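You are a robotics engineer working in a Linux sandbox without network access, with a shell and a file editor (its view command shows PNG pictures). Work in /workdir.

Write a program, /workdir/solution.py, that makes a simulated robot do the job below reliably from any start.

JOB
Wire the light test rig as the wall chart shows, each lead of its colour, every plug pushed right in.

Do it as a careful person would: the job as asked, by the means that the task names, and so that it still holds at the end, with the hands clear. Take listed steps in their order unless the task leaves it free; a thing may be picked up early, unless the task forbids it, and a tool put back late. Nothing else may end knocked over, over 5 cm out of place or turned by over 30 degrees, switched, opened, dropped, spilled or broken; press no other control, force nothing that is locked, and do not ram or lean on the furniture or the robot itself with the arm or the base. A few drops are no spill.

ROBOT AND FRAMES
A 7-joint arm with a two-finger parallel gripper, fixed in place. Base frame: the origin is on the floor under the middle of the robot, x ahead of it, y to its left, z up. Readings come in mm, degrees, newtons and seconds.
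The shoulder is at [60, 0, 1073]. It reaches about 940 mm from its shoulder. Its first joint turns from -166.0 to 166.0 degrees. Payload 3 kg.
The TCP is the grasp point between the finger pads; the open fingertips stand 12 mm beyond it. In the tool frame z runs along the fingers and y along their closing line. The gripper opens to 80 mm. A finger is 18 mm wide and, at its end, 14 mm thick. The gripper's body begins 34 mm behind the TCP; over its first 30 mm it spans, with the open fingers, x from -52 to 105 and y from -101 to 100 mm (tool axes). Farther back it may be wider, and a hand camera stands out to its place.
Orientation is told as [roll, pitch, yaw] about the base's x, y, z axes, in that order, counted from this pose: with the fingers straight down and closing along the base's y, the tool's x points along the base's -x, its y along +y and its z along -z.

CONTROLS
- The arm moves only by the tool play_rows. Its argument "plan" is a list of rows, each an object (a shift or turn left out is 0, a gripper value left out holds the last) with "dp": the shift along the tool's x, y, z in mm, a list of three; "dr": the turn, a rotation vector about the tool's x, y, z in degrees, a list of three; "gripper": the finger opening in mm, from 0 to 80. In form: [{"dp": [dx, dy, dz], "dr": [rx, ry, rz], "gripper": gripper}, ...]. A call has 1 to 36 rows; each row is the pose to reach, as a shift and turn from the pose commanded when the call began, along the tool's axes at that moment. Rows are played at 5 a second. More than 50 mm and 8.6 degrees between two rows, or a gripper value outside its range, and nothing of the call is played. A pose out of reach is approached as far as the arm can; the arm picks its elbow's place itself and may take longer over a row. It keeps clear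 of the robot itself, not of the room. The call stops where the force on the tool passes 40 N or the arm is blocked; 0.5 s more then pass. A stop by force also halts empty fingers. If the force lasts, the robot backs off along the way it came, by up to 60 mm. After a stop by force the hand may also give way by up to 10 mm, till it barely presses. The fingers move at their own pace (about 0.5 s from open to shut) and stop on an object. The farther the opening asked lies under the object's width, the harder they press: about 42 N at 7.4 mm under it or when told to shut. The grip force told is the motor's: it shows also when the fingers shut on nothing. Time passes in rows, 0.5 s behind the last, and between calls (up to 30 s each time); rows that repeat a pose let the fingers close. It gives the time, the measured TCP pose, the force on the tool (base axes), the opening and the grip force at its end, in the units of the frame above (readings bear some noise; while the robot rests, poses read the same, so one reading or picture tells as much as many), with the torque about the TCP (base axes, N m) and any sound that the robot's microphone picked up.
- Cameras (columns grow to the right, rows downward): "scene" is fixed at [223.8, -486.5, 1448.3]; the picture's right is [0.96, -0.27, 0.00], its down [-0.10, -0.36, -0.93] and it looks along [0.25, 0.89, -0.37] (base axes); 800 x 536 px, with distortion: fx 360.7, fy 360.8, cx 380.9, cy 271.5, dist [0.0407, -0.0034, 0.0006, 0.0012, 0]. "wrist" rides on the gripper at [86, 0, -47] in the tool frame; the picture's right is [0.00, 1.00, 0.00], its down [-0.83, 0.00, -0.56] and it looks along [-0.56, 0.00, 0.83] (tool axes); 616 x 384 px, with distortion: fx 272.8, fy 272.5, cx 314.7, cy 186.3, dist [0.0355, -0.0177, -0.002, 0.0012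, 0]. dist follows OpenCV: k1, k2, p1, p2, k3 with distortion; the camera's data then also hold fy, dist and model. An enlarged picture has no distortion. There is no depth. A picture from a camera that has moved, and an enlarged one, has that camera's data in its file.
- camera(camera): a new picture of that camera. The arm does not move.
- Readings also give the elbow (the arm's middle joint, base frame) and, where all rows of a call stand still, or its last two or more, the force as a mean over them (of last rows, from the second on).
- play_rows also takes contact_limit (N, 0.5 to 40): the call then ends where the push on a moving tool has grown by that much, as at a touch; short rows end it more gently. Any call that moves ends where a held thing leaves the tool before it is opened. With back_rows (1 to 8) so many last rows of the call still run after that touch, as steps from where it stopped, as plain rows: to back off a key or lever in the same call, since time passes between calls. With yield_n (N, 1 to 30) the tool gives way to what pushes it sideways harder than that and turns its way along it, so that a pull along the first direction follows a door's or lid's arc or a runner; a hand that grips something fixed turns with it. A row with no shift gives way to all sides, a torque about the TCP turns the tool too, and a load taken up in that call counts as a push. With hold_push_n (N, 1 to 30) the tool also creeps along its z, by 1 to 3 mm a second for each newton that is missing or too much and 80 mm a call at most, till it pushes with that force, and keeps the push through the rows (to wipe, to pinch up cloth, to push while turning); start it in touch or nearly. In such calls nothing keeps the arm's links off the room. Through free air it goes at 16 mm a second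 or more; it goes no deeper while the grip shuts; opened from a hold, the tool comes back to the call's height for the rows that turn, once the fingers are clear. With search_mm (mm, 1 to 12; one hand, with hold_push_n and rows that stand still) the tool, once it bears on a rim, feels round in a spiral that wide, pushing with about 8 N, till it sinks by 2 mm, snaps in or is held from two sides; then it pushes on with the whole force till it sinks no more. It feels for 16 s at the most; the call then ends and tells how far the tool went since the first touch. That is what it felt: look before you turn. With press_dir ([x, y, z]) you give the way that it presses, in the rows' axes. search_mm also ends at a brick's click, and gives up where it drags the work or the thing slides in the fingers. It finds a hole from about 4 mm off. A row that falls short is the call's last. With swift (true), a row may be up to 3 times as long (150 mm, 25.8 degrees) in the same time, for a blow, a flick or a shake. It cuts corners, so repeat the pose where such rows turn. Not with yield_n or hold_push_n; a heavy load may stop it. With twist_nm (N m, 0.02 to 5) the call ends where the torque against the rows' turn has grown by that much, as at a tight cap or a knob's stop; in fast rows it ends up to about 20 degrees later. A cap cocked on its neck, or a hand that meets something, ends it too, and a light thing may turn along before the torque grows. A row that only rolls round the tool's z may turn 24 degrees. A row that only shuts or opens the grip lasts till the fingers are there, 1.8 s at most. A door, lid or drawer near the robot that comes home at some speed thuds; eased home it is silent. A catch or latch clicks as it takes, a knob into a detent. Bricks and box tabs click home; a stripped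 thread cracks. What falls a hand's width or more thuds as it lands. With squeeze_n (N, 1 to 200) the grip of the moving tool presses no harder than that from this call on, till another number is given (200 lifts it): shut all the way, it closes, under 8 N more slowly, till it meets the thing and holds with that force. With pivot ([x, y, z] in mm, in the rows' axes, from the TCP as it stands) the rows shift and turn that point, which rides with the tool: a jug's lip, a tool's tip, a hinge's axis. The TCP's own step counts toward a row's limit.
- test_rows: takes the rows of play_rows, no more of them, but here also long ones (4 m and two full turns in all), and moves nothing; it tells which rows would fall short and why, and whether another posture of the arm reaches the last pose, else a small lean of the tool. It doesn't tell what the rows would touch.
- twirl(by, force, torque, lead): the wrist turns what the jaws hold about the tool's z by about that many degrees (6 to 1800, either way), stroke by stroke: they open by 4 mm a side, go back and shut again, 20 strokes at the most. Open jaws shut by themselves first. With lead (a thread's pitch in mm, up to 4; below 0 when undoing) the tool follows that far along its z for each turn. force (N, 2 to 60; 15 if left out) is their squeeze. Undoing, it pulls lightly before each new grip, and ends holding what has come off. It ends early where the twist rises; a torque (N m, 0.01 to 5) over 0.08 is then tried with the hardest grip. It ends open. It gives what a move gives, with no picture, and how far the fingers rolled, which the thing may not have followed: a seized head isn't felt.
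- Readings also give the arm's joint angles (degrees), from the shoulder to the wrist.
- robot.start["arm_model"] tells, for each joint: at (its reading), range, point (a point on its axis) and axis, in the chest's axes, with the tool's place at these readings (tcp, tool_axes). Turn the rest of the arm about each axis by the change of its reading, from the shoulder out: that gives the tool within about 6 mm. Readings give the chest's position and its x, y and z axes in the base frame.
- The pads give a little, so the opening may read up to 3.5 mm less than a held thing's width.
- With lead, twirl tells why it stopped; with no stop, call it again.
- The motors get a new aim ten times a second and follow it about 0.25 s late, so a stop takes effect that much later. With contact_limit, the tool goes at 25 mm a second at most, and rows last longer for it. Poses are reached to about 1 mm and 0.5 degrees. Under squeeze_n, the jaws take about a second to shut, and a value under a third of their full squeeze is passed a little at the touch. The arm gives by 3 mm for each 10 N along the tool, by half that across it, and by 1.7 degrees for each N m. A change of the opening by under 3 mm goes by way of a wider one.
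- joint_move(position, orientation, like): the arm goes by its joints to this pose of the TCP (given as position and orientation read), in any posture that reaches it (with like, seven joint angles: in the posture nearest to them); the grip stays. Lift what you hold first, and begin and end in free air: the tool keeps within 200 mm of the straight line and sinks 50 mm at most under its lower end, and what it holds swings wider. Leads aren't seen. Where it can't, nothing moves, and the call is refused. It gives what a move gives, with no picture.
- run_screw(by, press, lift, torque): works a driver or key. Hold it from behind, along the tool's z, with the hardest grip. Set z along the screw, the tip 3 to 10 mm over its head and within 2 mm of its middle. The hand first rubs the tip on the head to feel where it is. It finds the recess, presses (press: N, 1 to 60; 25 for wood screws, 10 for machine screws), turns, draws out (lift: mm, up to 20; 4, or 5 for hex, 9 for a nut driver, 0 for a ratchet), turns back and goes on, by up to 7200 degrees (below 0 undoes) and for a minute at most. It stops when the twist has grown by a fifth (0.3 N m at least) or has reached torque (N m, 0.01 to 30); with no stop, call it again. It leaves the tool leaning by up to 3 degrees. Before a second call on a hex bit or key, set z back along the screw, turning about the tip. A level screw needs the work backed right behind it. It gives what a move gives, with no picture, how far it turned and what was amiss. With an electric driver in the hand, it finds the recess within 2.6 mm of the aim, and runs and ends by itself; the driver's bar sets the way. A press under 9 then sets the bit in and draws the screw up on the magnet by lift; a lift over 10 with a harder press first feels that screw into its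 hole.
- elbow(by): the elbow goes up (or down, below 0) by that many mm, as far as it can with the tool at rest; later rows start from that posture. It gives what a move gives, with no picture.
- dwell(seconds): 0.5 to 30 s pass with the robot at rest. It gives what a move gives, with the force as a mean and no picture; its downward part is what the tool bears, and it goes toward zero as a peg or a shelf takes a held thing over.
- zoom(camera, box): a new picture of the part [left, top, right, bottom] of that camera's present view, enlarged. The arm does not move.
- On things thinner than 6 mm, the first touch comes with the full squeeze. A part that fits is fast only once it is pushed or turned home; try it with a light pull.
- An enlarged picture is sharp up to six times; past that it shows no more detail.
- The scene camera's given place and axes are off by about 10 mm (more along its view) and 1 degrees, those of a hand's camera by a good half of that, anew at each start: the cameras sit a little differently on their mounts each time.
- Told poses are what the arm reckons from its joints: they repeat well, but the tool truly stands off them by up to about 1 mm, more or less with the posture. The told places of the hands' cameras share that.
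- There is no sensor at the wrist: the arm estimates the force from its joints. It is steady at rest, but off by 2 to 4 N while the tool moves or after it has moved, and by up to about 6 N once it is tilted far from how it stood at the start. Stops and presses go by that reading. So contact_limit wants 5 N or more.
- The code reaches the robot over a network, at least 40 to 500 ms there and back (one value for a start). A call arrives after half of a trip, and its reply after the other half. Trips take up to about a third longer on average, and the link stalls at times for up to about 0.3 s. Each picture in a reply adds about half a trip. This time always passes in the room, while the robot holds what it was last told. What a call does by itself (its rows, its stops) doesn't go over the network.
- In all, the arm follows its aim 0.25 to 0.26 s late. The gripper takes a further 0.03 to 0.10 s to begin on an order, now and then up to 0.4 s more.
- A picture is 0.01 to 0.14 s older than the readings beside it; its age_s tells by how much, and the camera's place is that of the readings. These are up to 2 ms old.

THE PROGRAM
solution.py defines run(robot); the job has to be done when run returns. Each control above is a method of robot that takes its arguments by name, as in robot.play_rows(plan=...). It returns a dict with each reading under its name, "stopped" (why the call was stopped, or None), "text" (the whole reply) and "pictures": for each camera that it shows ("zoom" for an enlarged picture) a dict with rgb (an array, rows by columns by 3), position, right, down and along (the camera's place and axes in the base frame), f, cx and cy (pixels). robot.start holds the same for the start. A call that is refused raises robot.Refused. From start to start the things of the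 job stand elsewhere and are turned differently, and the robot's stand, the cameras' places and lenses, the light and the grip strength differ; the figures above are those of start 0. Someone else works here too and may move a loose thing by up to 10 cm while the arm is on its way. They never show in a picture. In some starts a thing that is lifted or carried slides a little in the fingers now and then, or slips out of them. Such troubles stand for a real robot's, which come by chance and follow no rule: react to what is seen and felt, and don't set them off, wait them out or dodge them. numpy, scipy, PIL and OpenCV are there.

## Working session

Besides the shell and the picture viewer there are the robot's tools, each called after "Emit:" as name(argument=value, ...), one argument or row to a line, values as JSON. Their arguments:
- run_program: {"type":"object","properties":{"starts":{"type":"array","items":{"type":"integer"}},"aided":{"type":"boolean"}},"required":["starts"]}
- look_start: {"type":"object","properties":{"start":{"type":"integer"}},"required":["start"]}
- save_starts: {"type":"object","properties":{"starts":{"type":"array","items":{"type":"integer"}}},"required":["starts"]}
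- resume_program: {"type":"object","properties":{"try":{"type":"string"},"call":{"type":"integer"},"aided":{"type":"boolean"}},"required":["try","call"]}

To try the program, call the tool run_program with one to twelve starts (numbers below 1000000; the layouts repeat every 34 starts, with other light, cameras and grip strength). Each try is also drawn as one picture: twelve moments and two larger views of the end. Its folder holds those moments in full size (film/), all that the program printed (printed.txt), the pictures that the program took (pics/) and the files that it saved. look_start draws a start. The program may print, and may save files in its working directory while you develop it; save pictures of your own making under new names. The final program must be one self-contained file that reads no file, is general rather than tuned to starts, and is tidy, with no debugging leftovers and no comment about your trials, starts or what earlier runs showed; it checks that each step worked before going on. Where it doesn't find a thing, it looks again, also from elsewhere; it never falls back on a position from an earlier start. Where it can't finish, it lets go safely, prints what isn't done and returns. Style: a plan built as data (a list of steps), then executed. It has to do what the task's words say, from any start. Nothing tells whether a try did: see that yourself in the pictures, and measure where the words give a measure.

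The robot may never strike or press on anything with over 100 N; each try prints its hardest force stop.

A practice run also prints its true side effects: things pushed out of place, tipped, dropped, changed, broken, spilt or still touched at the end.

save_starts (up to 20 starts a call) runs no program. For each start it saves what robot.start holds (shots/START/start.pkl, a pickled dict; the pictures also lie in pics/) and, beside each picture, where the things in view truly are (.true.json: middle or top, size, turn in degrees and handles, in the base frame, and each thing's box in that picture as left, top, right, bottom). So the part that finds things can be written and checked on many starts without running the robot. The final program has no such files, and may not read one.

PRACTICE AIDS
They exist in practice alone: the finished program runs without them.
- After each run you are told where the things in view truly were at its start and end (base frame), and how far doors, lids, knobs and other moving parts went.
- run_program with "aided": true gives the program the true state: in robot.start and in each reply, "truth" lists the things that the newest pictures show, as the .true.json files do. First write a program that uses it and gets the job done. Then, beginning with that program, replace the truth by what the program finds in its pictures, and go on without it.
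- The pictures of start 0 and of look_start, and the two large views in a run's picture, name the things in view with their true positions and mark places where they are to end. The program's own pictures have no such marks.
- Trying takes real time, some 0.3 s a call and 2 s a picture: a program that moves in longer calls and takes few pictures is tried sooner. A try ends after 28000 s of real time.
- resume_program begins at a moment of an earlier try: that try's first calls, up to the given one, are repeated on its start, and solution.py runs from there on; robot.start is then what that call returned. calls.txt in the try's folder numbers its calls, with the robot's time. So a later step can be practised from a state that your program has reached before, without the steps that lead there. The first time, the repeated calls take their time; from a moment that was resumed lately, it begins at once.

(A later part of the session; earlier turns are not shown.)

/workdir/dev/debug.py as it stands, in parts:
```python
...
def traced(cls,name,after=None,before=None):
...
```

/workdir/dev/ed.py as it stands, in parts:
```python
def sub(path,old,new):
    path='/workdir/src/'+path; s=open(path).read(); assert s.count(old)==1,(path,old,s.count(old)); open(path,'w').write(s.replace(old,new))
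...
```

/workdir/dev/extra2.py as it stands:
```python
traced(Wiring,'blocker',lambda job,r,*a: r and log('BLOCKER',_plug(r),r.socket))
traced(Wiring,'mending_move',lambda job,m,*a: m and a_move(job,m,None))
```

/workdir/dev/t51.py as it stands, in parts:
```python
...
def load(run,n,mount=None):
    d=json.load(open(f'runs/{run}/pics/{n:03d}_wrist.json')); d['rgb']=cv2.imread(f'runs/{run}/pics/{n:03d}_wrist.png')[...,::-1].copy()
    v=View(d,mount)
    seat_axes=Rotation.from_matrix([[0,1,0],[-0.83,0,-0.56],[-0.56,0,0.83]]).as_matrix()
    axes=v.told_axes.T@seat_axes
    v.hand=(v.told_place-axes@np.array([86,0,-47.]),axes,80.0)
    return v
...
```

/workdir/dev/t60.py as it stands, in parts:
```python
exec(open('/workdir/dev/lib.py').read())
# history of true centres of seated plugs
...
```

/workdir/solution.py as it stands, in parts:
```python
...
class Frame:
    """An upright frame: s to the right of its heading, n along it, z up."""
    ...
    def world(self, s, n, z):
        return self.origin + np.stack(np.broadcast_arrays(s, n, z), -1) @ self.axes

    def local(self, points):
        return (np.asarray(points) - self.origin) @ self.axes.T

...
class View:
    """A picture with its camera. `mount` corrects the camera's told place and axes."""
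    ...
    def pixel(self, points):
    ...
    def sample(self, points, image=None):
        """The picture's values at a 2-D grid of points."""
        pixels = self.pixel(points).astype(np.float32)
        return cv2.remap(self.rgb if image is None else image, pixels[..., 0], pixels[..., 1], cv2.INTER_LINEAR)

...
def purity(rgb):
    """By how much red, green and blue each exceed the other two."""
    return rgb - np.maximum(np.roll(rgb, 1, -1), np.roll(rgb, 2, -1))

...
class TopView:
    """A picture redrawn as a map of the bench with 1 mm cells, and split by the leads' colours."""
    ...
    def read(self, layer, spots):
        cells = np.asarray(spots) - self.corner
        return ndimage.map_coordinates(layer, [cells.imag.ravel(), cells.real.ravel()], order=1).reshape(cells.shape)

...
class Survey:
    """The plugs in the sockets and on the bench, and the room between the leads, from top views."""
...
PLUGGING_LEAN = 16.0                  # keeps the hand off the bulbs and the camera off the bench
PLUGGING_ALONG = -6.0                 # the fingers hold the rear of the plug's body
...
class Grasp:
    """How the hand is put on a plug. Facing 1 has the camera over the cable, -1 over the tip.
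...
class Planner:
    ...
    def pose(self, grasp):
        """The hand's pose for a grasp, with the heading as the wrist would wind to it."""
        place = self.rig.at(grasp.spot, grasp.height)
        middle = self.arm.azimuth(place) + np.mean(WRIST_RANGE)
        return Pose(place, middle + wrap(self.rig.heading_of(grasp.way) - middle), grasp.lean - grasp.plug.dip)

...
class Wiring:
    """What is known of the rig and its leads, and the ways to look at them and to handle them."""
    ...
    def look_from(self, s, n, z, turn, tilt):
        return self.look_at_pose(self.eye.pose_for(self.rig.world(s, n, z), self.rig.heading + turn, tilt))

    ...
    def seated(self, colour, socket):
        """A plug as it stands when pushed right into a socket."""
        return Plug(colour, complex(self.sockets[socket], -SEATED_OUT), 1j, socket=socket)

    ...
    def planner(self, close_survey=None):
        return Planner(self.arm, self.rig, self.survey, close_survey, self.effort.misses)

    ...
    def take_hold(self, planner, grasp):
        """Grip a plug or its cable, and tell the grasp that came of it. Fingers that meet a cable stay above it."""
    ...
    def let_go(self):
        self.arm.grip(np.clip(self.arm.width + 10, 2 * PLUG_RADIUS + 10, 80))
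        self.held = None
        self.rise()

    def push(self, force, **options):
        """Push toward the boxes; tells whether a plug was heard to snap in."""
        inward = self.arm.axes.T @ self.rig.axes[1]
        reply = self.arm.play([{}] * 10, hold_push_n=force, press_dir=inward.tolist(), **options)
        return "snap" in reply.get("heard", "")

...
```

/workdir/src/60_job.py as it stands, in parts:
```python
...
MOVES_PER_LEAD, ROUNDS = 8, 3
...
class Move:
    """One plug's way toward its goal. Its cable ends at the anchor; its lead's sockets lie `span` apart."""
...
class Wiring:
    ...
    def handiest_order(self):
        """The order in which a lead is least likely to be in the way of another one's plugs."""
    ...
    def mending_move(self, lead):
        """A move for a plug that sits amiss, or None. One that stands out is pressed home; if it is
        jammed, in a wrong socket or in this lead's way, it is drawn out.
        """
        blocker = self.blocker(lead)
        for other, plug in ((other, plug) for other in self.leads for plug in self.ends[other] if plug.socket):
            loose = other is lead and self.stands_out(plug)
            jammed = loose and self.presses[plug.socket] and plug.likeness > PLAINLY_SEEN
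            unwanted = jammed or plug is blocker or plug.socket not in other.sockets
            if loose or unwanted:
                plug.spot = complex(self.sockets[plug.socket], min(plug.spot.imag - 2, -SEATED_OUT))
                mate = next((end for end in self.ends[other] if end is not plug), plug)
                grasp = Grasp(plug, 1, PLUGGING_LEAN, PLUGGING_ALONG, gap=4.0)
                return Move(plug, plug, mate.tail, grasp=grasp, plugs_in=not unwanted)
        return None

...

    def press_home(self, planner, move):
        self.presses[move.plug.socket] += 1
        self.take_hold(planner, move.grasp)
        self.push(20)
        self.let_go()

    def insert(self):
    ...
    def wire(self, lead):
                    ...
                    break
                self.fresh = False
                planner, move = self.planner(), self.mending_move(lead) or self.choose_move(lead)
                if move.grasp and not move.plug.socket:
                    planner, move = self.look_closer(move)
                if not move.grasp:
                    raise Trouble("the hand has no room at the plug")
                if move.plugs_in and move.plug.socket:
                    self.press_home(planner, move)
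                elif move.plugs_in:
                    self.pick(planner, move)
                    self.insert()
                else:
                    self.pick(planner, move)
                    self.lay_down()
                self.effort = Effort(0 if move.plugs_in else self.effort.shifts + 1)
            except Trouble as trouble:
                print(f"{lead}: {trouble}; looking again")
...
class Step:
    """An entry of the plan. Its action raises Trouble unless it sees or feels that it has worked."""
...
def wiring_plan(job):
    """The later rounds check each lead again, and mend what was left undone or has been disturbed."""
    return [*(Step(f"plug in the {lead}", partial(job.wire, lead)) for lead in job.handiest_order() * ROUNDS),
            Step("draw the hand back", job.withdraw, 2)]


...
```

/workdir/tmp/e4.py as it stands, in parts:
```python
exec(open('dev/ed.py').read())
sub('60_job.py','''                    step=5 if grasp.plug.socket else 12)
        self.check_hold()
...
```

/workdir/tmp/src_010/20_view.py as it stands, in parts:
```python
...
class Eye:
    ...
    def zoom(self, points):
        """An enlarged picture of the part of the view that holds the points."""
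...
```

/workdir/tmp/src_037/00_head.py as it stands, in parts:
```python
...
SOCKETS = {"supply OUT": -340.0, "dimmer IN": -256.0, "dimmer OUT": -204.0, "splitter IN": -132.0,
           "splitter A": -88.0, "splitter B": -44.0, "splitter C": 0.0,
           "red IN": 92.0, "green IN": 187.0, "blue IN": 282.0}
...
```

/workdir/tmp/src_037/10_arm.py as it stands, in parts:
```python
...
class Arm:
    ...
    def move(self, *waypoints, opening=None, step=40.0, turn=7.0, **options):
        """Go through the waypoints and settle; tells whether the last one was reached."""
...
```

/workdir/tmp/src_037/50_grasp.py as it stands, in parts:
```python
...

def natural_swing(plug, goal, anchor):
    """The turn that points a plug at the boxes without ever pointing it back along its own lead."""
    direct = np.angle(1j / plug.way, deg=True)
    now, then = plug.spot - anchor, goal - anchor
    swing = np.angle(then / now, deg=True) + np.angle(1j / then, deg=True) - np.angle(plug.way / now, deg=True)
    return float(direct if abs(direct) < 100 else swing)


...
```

```bash
cd /workdir; tail -8 runs/037_start368/calls.txt; cat > dev/probe.py <<'P'

def run(robot):
    job=Wiring(robot); arm=job.arm
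    job.rig=Frame(np.array([494.8,465.6,740.5]),45.0)
    def truth(tag,r):
        print(tag,[(t['name'].split()[0],t['centre'],t.get('tilt'),t['yaw']) for t in r.get('truth',[]) if 'plug' in t['name'] and 'black' not in t['name']])
    def peek(tag):
        for s in (0,-44):
            v=job.look_from(s,-5,230,0,3)
            px=v.pixel(job.rig.world(s,-10,42))
            r=robot.zoom(camera='wrist',box=[int(px[0]-48),int(px[1]-30),int(px[0]+48),int(px[1]+30)])
            cv2.imwrite(f'z_{tag}_{s}.png',np.asarray(r['pictures']['zoom']['rgb'])[...,::-1])
            truth(tag,robot.camera(camera='wrist'))
    job.look_from(0,-172,380,0,12)
    peek('before')
    job.survey=Survey([TopView(job.look_from(-20,-172,380,0,12),job.rig)],[])
    plug=job.seated('red','splitter C'); plug.spot-=1.5j
    g=Grasp(plug,1,PLUGGING_LEAN,PLUGGING_ALONG,gap=4.0)
    job.take_hold(job.planner(),g); print('gripped',arm.width,job.rig.local(arm.pose.place),arm.reply.get('heard'))
    job.push(20); print('pushed',job.rig.local(arm.pose.place),arm.reply.get('heard'),arm.reply['text'][-300:])
    job.let_go()
    job.look_from(0,-172,380,0,12)
    peek('after')
P
(cat src/*.py dev/probe.py) > solution.py; python3 -m py_compile solution.py
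```

```text
345 740.1 s play_rows
346 740.3 s camera
347 742.9 s play_rows
348 743.0 s camera
349 745.5 s play_rows
350 747.3 s joint_move
351 747.5 s camera
352 752.0 s play_rows
```

Emit:
resume_program(
  try="037_start368",
  call=351,
  aided=true,
)

```text
start 368: the program crashed; ended at 753 s after 3 calls; force stops 0; side effects: none; picture: runs/038_start368/film.png
truly, at the start (base frame, mm): black test lead middle [170.0, 621.0, 743.0]; black barrel plug middle [123.0, 534.0, 747.0], turned 167.0 degrees; black barrel plug middle [173.0, 522.0, 747.0], turned 167.0 degrees; black test lead middle [333.0, 551.0, 743.0]; black barrel plug middle [268.0, 478.0, 747.0], turned 158.0 degrees; black barrel plug middle [316.0, 459.0, 747.0], turned 158.0 degrees; green test lead middle [528.0, 346.0, 743.0]; green barrel plug middle [445.0, 269.0, 747.0], turned 167.0 degrees; green barrel plug middle [495.0, 257.0, 747.0], turned 167.0 degrees; blue test lead middle [651.0, 234.0, 743.0]; blue barrel plug middle [601.0, 147.0, 747.0], turned 145.0 degrees; blue barrel plug middle [644.0, 118.0, 747.0], turned 145.0 degrees; red test lead middle [426.0, 429.0, 743.0]; red barrel plug middle [334.0, 366.0, 747.0], turned 125.0 degrees; red barrel plug middle [364.0, 324.0, 747.0], turned 125.0 degrees
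truly, at the end (base frame, mm): black test lead middle [214.0, 598.0, 761.0]; black barrel plug middle [304.0, 637.0, 781.0], turned -45.0 degrees; black barrel plug middle [245.0, 697.0, 782.0], turned -45.0 degrees; black test lead middle [304.0, 511.0, 761.0]; black barrel plug middle [392.0, 549.0, 783.0], turned -44.0 degrees; black barrel plug middle [341.0, 600.0, 781.0], turned -45.0 degrees; green test lead middle [455.0, 366.0, 774.0]; green barrel plug middle [423.0, 518.0, 782.0], turned -45.0 degrees; green barrel plug middle [617.0, 324.0, 782.0], turned -45.0 degrees; blue test lead middle [529.0, 323.0, 765.0]; blue barrel plug middle [454.0, 487.0, 782.0], turned -45.0 degrees; blue barrel plug middle [685.0, 257.0, 782.0], turned -45.0 degrees; red test lead middle [493.0, 318.0, 778.0]; red barrel plug middle [550.0, 391.0, 783.0], turned -45.0 degrees; red barrel plug middle [484.0, 455.0, 783.0], turned 136.0 degrees
Traceback (most recent call last):
  File "solution.py", line 1419, in run
    peek('before')
    ~~~~^^^^^^^^^^
  File "solution.py", line 1413, in peek
    v=job.look_from(s,-5,230,0,3)
  File "solution.py", line 995, in look_from
    return self.look_at_pose(self.eye.pose_for(self.rig.world(s, n, z), self.rig.heading + turn, tilt))
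           ~~~~~~~~~~~~~~~~~^^^^^^^^^^^^^^^^^^^^^^^^^^^^^^^^^^^^^^^^^^^^^^^^^^^^^^^^^^^^^^^^^^^^^^^^^^^
  File "solution.py", line 990, in look_at_pose
    self.arm.go(pose.shifted(-too_far * bearing(self.arm.azimuth(pose.place))), opening=80)
    ~~~~~~~~~~~^^^^^^^^^^^^^^^^^^^^^^^^^^^^^^^^^^^^^^^^^^^^^^^^^^^^^^^^^^^^^^^^^^^^^^^^^^^^
  File "solution.py", line 187, in go
    raise Trouble("the hand did not get where it was sent")
<run_path>.Trouble: the hand did not get where it was sent
```

```bash
cd /workdir; python3 - <<'P'
s=open('dev/probe.py').read()
s=s.replace("""        for s in (0,-44):
            v=job.look_from(s,-5,230,0,3)
""","""        v=job.look_from(-50,-15,260,-80,26)
        for s in (0,-44,-88,92):
""")
open('dev/probe.py','w').write(s)
P
(cat src/*.py dev/probe.py) > solution.py; python3 -m py_compile solution.py
```

```text
(no output)
```

Emit:
resume_program(
  try="037_start368",
  call=351,
  aided=true,
)

```text
start 368: the program crashed; ended at 755 s after 9 calls; force stops 0; side effects: none; picture: runs/039_start368/film.png
truly, at the start (base frame, mm): black test lead middle [170.0, 621.0, 743.0]; black barrel plug middle [123.0, 534.0, 747.0], turned 167.0 degrees; black barrel plug middle [173.0, 522.0, 747.0], turned 167.0 degrees; black test lead middle [333.0, 551.0, 743.0]; black barrel plug middle [268.0, 478.0, 747.0], turned 158.0 degrees; black barrel plug middle [316.0, 459.0, 747.0], turned 158.0 degrees; green test lead middle [528.0, 346.0, 743.0]; green barrel plug middle [445.0, 269.0, 747.0], turned 167.0 degrees; green barrel plug middle [495.0, 257.0, 747.0], turned 167.0 degrees; blue test lead middle [651.0, 234.0, 743.0]; blue barrel plug middle [601.0, 147.0, 747.0], turned 145.0 degrees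; blue barrel plug middle [644.0, 118.0, 747.0], turned 145.0 degrees; red test lead middle [426.0, 429.0, 743.0]; red barrel plug middle [334.0, 366.0, 747.0], turned 125.0 degrees; red barrel plug middle [364.0, 324.0, 747.0], turned 125.0 degrees
truly, at the end (base frame, mm): black test lead middle [214.0, 598.0, 761.0]; black barrel plug middle [304.0, 637.0, 781.0], turned -45.0 degrees; black barrel plug middle [245.0, 697.0, 782.0], turned -45.0 degrees; black test lead middle [304.0, 511.0, 761.0]; black barrel plug middle [392.0, 549.0, 783.0], turned -44.0 degrees; black barrel plug middle [341.0, 600.0, 781.0], turned -45.0 degrees; green test lead middle [455.0, 366.0, 774.0]; green barrel plug middle [423.0, 518.0, 782.0], turned -45.0 degrees; green barrel plug middle [617.0, 324.0, 782.0], turned -45.0 degrees; blue test lead middle [529.0, 323.0, 765.0]; blue barrel plug middle [454.0, 487.0, 782.0], turned -45.0 degrees; blue barrel plug middle [685.0, 257.0, 782.0], turned -45.0 degrees; red test lead middle [493.0, 318.0, 778.0]; red barrel plug middle [550.0, 391.0, 783.0], turned -45.0 degrees; red barrel plug middle [484.0, 455.0, 783.0], turned 136.0 degrees
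before [('green', [423.0, 518.0, 782.0], 89, -45.0), ('green', [617.0, 324.0, 782.0], 91, -45.0), ('blue', [454.0, 487.0, 782.0], 91, -45.0), ('blue', [685.0, 257.0, 782.0], 90, -45.0), ('red', [550.0, 391.0, 783.0], 88, -45.0), ('red', [484.0, 455.0, 783.0], 88, 136.0)]
before [('green', [423.0, 518.0, 782.0], 89, -45.0), ('green', [617.0, 324.0, 782.0], 91, -45.0), ('blue', [454.0, 487.0, 782.0], 91, -45.0), ('blue', [685.0, 257.0, 782.0], 90, -45.0), ('red', [550.0, 391.0, 783.0], 88, -45.0), ('red', [484.0, 455.0, 783.0], 88, 136.0)]
Traceback (most recent call last):
  File "solution.py", line 1419, in run
    peek('before')
    ~~~~^^^^^^^^^^
  File "solution.py", line 1415, in peek
    r=robot.zoom(camera='wrist',box=[int(px[0]-48),int(px[1]-30),int(px[0]+48),int(px[1]+30)])
Refused: -39 is not a number from 0 to 384
```

```bash
cd /workdir; python3 - <<'P'
s=open('dev/probe.py').read()
s=s.replace("for s in (0,-44,-88,92):","for s in (0,-44):")
open('dev/probe.py','w').write(s)
P
(cat src/*.py dev/probe.py) > solution.py; python3 -m py_compile solution.py
```

```text
(no output)
```

Emit:
resume_program(
  try="037_start368",
  call=351,
  aided=true,
)

```text
start 368: the program ran to its end; ended at 784 s after 27 calls; force stops 0; side effects: none; picture: runs/040_start368/film.png
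truly, at the start (base frame, mm): black test lead middle [170.0, 621.0, 743.0]; black barrel plug middle [123.0, 534.0, 747.0], turned 167.0 degrees; black barrel plug middle [173.0, 522.0, 747.0], turned 167.0 degrees; black test lead middle [333.0, 551.0, 743.0]; black barrel plug middle [268.0, 478.0, 747.0], turned 158.0 degrees; black barrel plug middle [316.0, 459.0, 747.0], turned 158.0 degrees; green test lead middle [528.0, 346.0, 743.0]; green barrel plug middle [445.0, 269.0, 747.0], turned 167.0 degrees; green barrel plug middle [495.0, 257.0, 747.0], turned 167.0 degrees; blue test lead middle [651.0, 234.0, 743.0]; blue barrel plug middle [601.0, 147.0, 747.0], turned 145.0 degrees; blue barrel plug middle [644.0, 118.0, 747.0], turned 145.0 degrees; red test lead middle [426.0, 429.0, 743.0]; red barrel plug middle [334.0, 366.0, 747.0], turned 125.0 degrees; red barrel plug middle [364.0, 324.0, 747.0], turned 125.0 degrees
truly, at the end (base frame, mm): black test lead middle [214.0, 598.0, 761.0]; black barrel plug middle [304.0, 637.0, 781.0], turned -45.0 degrees; black barrel plug middle [245.0, 697.0, 782.0], turned -45.0 degrees; black test lead middle [304.0, 511.0, 761.0]; black barrel plug middle [392.0, 549.0, 783.0], turned -44.0 degrees; black barrel plug middle [341.0, 600.0, 781.0], turned -45.0 degrees; green test lead middle [455.0, 366.0, 774.0]; green barrel plug middle [423.0, 518.0, 782.0], turned -45.0 degrees; green barrel plug middle [617.0, 324.0, 782.0], turned -45.0 degrees; blue test lead middle [529.0, 322.0, 764.0]; blue barrel plug middle [454.0, 487.0, 782.0], turned -45.0 degrees; blue barrel plug middle [685.0, 257.0, 782.0], turned -45.0 degrees; red test lead middle [492.0, 320.0, 778.0]; red barrel plug middle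 [550.0, 391.0, 783.0], turned -45.0 degrees; red barrel plug middle [485.0, 456.0, 782.0], turned 135.0 degrees
before [('green', [423.0, 518.0, 782.0], 89, -45.0), ('green', [617.0, 324.0, 782.0], 91, -45.0), ('blue', [454.0, 487.0, 782.0], 91, -45.0), ('blue', [685.0, 257.0, 782.0], 90, -45.0), ('red', [550.0, 391.0, 783.0], 88, -45.0), ('red', [484.0, 455.0, 783.0], 88, 136.0)]
before [('green', [423.0, 518.0, 782.0], 89, -45.0), ('green', [617.0, 324.0, 782.0], 91, -45.0), ('blue', [454.0, 487.0, 782.0], 91, -45.0), ('blue', [685.0, 257.0, 782.0], 90, -45.0), ('red', [550.0, 391.0, 783.0], 88, -45.0), ('red', [484.0, 455.0, 783.0], 88, 136.0)]
gripped 13.1 [ -0.56568542 -20.50609665  49.1       ] None
pushed [ -0.28284271 -18.52619767  48.6       ] None 05]
gripper_width: 13.1
grip_force: 23.1
joint angles: [51.8, 35.3, -3.8, 121.1, 7.1, 8.1, -3.0]
elbow: [218.9, 193.0, 1282.9]
joints allow a turn about the tool's z of: [160.0, -260.0]
chest position: [-0.4, -0.6, 1073.1]
chest axes: [[1.0, 0.0, 0.0004], [0.0, 1.0, 0.0004], [-0.0004, -0.0004, 1.0]]
after [('green', [423.0, 518.0, 782.0], 89, -45.0), ('green', [617.0, 324.0, 782.0], 91, -45.0), ('blue', [454.0, 487.0, 782.0], 91, -45.0), ('blue', [685.0, 257.0, 782.0], 90, -45.0), ('red', [550.0, 391.0, 783.0], 88, -45.0), ('red', [485.0, 456.0, 782.0], 89, 135.0)]
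after [('green', [423.0, 518.0, 782.0], 89, -45.0), ('green', [617.0, 324.0, 782.0], 91, -45.0), ('blue', [454.0, 487.0, 782.0], 91, -45.0), ('blue', [685.0, 257.0, 782.0], 90, -45.0), ('red', [550.0, 391.0, 783.0], 88, -45.0), ('red', [485.0, 456.0, 782.0], 89, 135.0)]
```

```bash
cd /workdir; python3 - <<'P'
import cv2,numpy as np
d='runs/040_start368/'
im=[[cv2.imread(d+f'z_{t}_{s}.png') for s in (0,-44)] for t in ('before','after')]
print(im[0][0].shape)
cv2.imwrite('tmp/a.png',np.vstack([np.hstack(r) for r in im]))
P
```

```text
(385, 616, 3)
```

View /workdir/tmp/a.png

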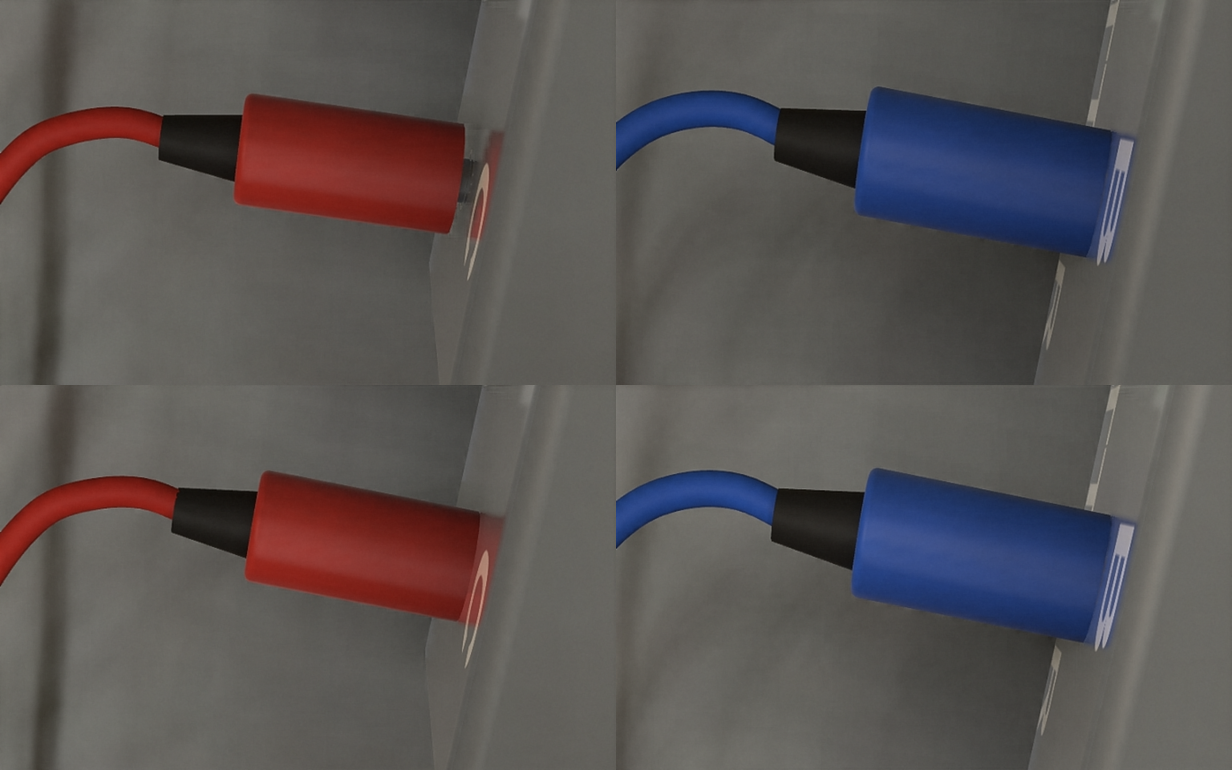

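```bash
cd /workdir; cp tmp/solution_037.py solution.py; cat dev/lib.py | head -50; cat runs/037_start368/pics/395_wrist.json; cat > dev/t61.py <<'P'
exec(open('/workdir/dev/lib.py').read())
import json
run=sys.argv[1]; rig=Frame(np.array([float(sys.argv[2]),float(sys.argv[3]),740.5]),45.0); s0=float(sys.argv[4]); ch=int(sys.argv[5])
tiles=[]
for f in sorted(glob.glob(f'runs/{run}/pics/*_wrist.json')):
    j=json.load(open(f)); j['rgb']=cv2.imread(f[:-5]+'.png')[...,::-1].copy()
    if 'f' not in j: j['f']=j['fx']
    v=View(j); p=rig.local(v.place)
    if abs(p[2]-380)<15 and abs(p[0]-s0)<125:
        a,b=np.meshgrid(np.arange(-25,25,0.25)+s0,np.arange(10,-70,-0.25))
        im=v.sample(rig.world(a,b,45)); t=purity(im.astype(np.float32))[...,ch]
        prof=t[:,80:120].mean(1); prof=np.clip(prof/max(prof.max(),1),0,1)
        k=np.nonzero(prof[:220]>0.5)[0]
        print(f[-14:-11],p.round(1),'rear',b[k[-1],0] if len(k) else None)
        cv2.putText(im,f[-14:-11],(2,14),0,.5,(255,255,0)); tiles.append(im)
while len(tiles)%6: tiles.append(tiles[0]*0)
cv2.imwrite('tmp/a.png',np.vstack([np.hstack(tiles[i:i+6]) for i in range(0,len(tiles),6)])[...,::-1])
P
python3 dev/t61.py 037_start368 494.8 465.6 0 0
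```

```text
import glob, pickle, json, sys, os
import numpy as np
np.set_printoptions(suppress=True,linewidth=200,precision=2)
for _f in sorted(glob.glob('/workdir/src/*.py')): exec(compile(open(_f).read(),_f,'exec'))
def mkview(d):
    v=View.__new__(View); v.__dict__.update(d); return v
def data(run):
    D=pickle.load(open(glob.glob(f'/workdir/runs/{run}/**/data.pkl',recursive=True)[0],'rb')); return D
def save(name,im): cv2.imwrite('/workdir/tmp/'+name+'.png',np.ascontiguousarray(im[...,::-1]))
def grid(ims,cols):
    ims=list(ims)
    while len(ims)%cols: ims.append(np.zeros_like(ims[0]))
    return np.vstack([np.hstack(ims[i:i+cols]) for i in range(0,len(ims),cols)])
def rec(run):
    R=pickle.load(open(f'/workdir/runs/{run}/rec.pkl','rb'))
    for x in R['views']:
        d=dict(x['view']); d['rgb']=cv2.imdecode(d['rgb'],1); x['v']=mkview(d); x['frame']=x['rig'] and Frame(*x['rig'])
    return R
def ortho(x,s0=-430,s1=400,n0=-340,n1=40,z=7,k=1.0,label=None):
    S,N=np.meshgrid(np.arange(s0,s1,1/k),np.arange(n1,n0,-1/k))
    im=x['v'].sample(x['frame'].world(S,N,z)).copy()
    if label is not None: cv2.putText(im,str(label),(4,im.shape[0]-6),0,.6,(255,255,0),1)
    return im
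def mosaic(R,i,s0=-430,s1=400,n0=-340,n1=40,k=1.0):
    xs=R['views'][i-2:i+1]; ims=[ortho(x,s0,s1,n0,n1,k=k) for x in xs]
    near=np.argmin([abs(np.arange(s0,s1,1/k)-x['frame'].local(x['v'].place)[0]) for x in xs],0)
    im=np.choose(near[None,:,None],ims).astype(np.uint8).copy(); cv2.putText(im,f"v{i}",(4,im.shape[0]-6),0,.6,(255,255,0),1); return im
def surveys(R):
    I=[i for i,x in enumerate(R['views']) if x['stack'][-1:]==['look_over_bench']]; return I[2::3]
{"position": [359.4, 358.8, 1120.5], "right": [-0.7103, 0.7039, 0.0012], "down": [0.6889, 0.6948, 0.2067], "along": [0.1446, 0.1477, -0.9784], "f": 272.8, "cx": 314.7, "cy": 186.3, "fy": 272.5, "dist": [0.0355, -0.0177, -0.002, 0.0012, 0], "model": "radial", "age_s": 0.04}025 [ -20.  -170.3  376.2] rear -44.75
037 [ -20.1 -169.6  379.8] rear -44.75
070 [ -20.1 -170.4  379. ] rear -44.75
098 [ -21.2 -170.1  379.8] rear -44.75
128 [ -20.7 -170.6  379.9] rear -44.75
154 [ -20.  -170.9  379.2] rear -44.75
183 [ -20.4 -169.1  379.2] rear -22.0
210 [ -21.  -171.   379.9] rear None
231 [ -20.6 -169.6  380. ] rear None
256 [ -20.  -170.3  379.2] rear None
281 [ -20.5 -171.   380.8] rear None
300 [ -21.1 -169.8  379.8] rear None
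320 [ -20.3 -170.1  380. ] rear None
345 [ -19.7 -169.5  379.5] rear None
370 [ -19.6 -170.9  380.4] rear -33.75
395 [ -20.2 -171.3  380. ] rear None
```

View /workdir/tmp/a.png

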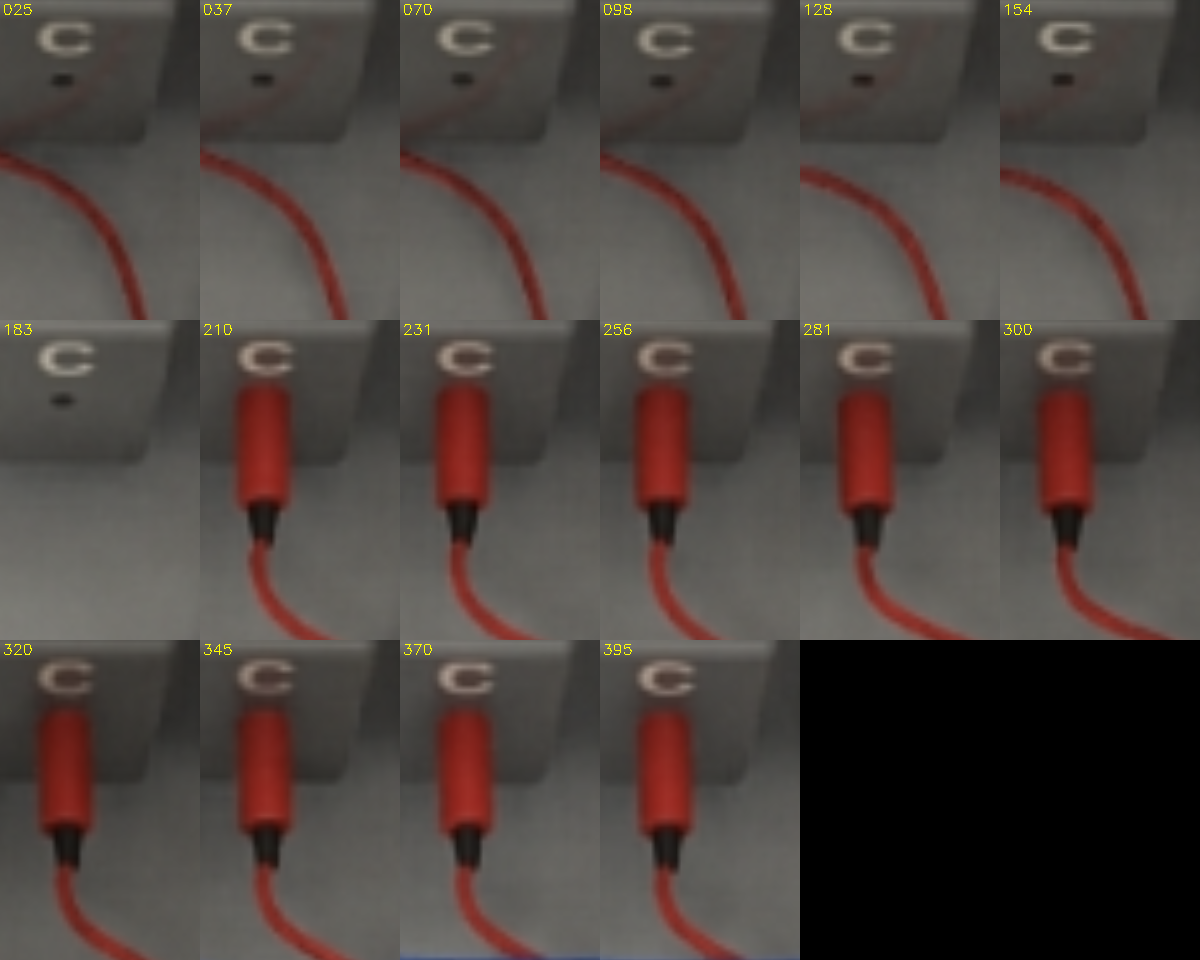

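```bash
cd /workdir; python3 - <<'P'
exec(open('dev/ed.py').read())
sub('60_job.py',"""    def press_home(self, planner, move):
        self.presses[move.plug.socket] += 1
        self.take_hold(planner, move.grasp)
        self.push(20)
        self.let_go()
""","""    def press_home(self, plug):
        self.take_hold(self.planner(), seated_grasp(plug))
        self.push(20)
        self.let_go()

    def press_again(self, socket):
        \"\"\"Press the plug in a socket home: a tug at its cable may have drawn it out by too little to be seen.\"\"\"
        for plug in self.survey.inserted:
            if plug.socket == socket:
                self.fresh = False
                self.press_home(self.seated(plug.colour, socket))
""")
sub('60_job.py',"""                grasp = Grasp(plug, 1, PLUGGING_LEAN, PLUGGING_ALONG, gap=4.0)
                return Move(plug, plug, mate.tail, grasp=grasp, plugs_in=not unwanted)""","""                return Move(plug, plug, mate.tail, grasp=seated_grasp(plug), plugs_in=not unwanted)""")
sub('60_job.py',"""                    self.press_home(planner, move)
""","""                    self.presses[move.plug.socket] += 1
                    self.press_home(move.plug)
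""")
sub('50_grasp.py',"""def natural_swing(""","""def seated_grasp(plug):
    return Grasp(plug, 1, PLUGGING_LEAN, PLUGGING_ALONG, gap=4.0)


def natural_swing(""")
sub('60_job.py',"""    return [*(Step(f"plug in the {lead}", partial(job.wire, lead)) for lead in job.handiest_order() * ROUNDS),
            Step("draw the hand back", job.withdraw, 2)]""","""    each_lead = [Step(f"plug in the {lead}", partial(job.wire, lead)) for lead in job.handiest_order()]
    each_plug = [Step(f"press the plug at {socket} home", partial(job.press_again, socket)) for socket in SOCKETS]
    return [*each_lead * ROUNDS, *each_plug, *each_lead, Step("draw the hand back", job.withdraw, 2)]""")
P
cat >> dev/extra2.py <<'P'
traced(Wiring,'press_again')
P
dev/build.sh dev/extra2.py; awk 'length>120' src/*.py | wc -l; grep -n "play_rows\|camera" runs/037_start368/calls.txt | tail -3
```

```text
1492 solution.py
0
349:349 745.5 s play_rows
351:351 747.5 s camera
352:352 752.0 s play_rows
```

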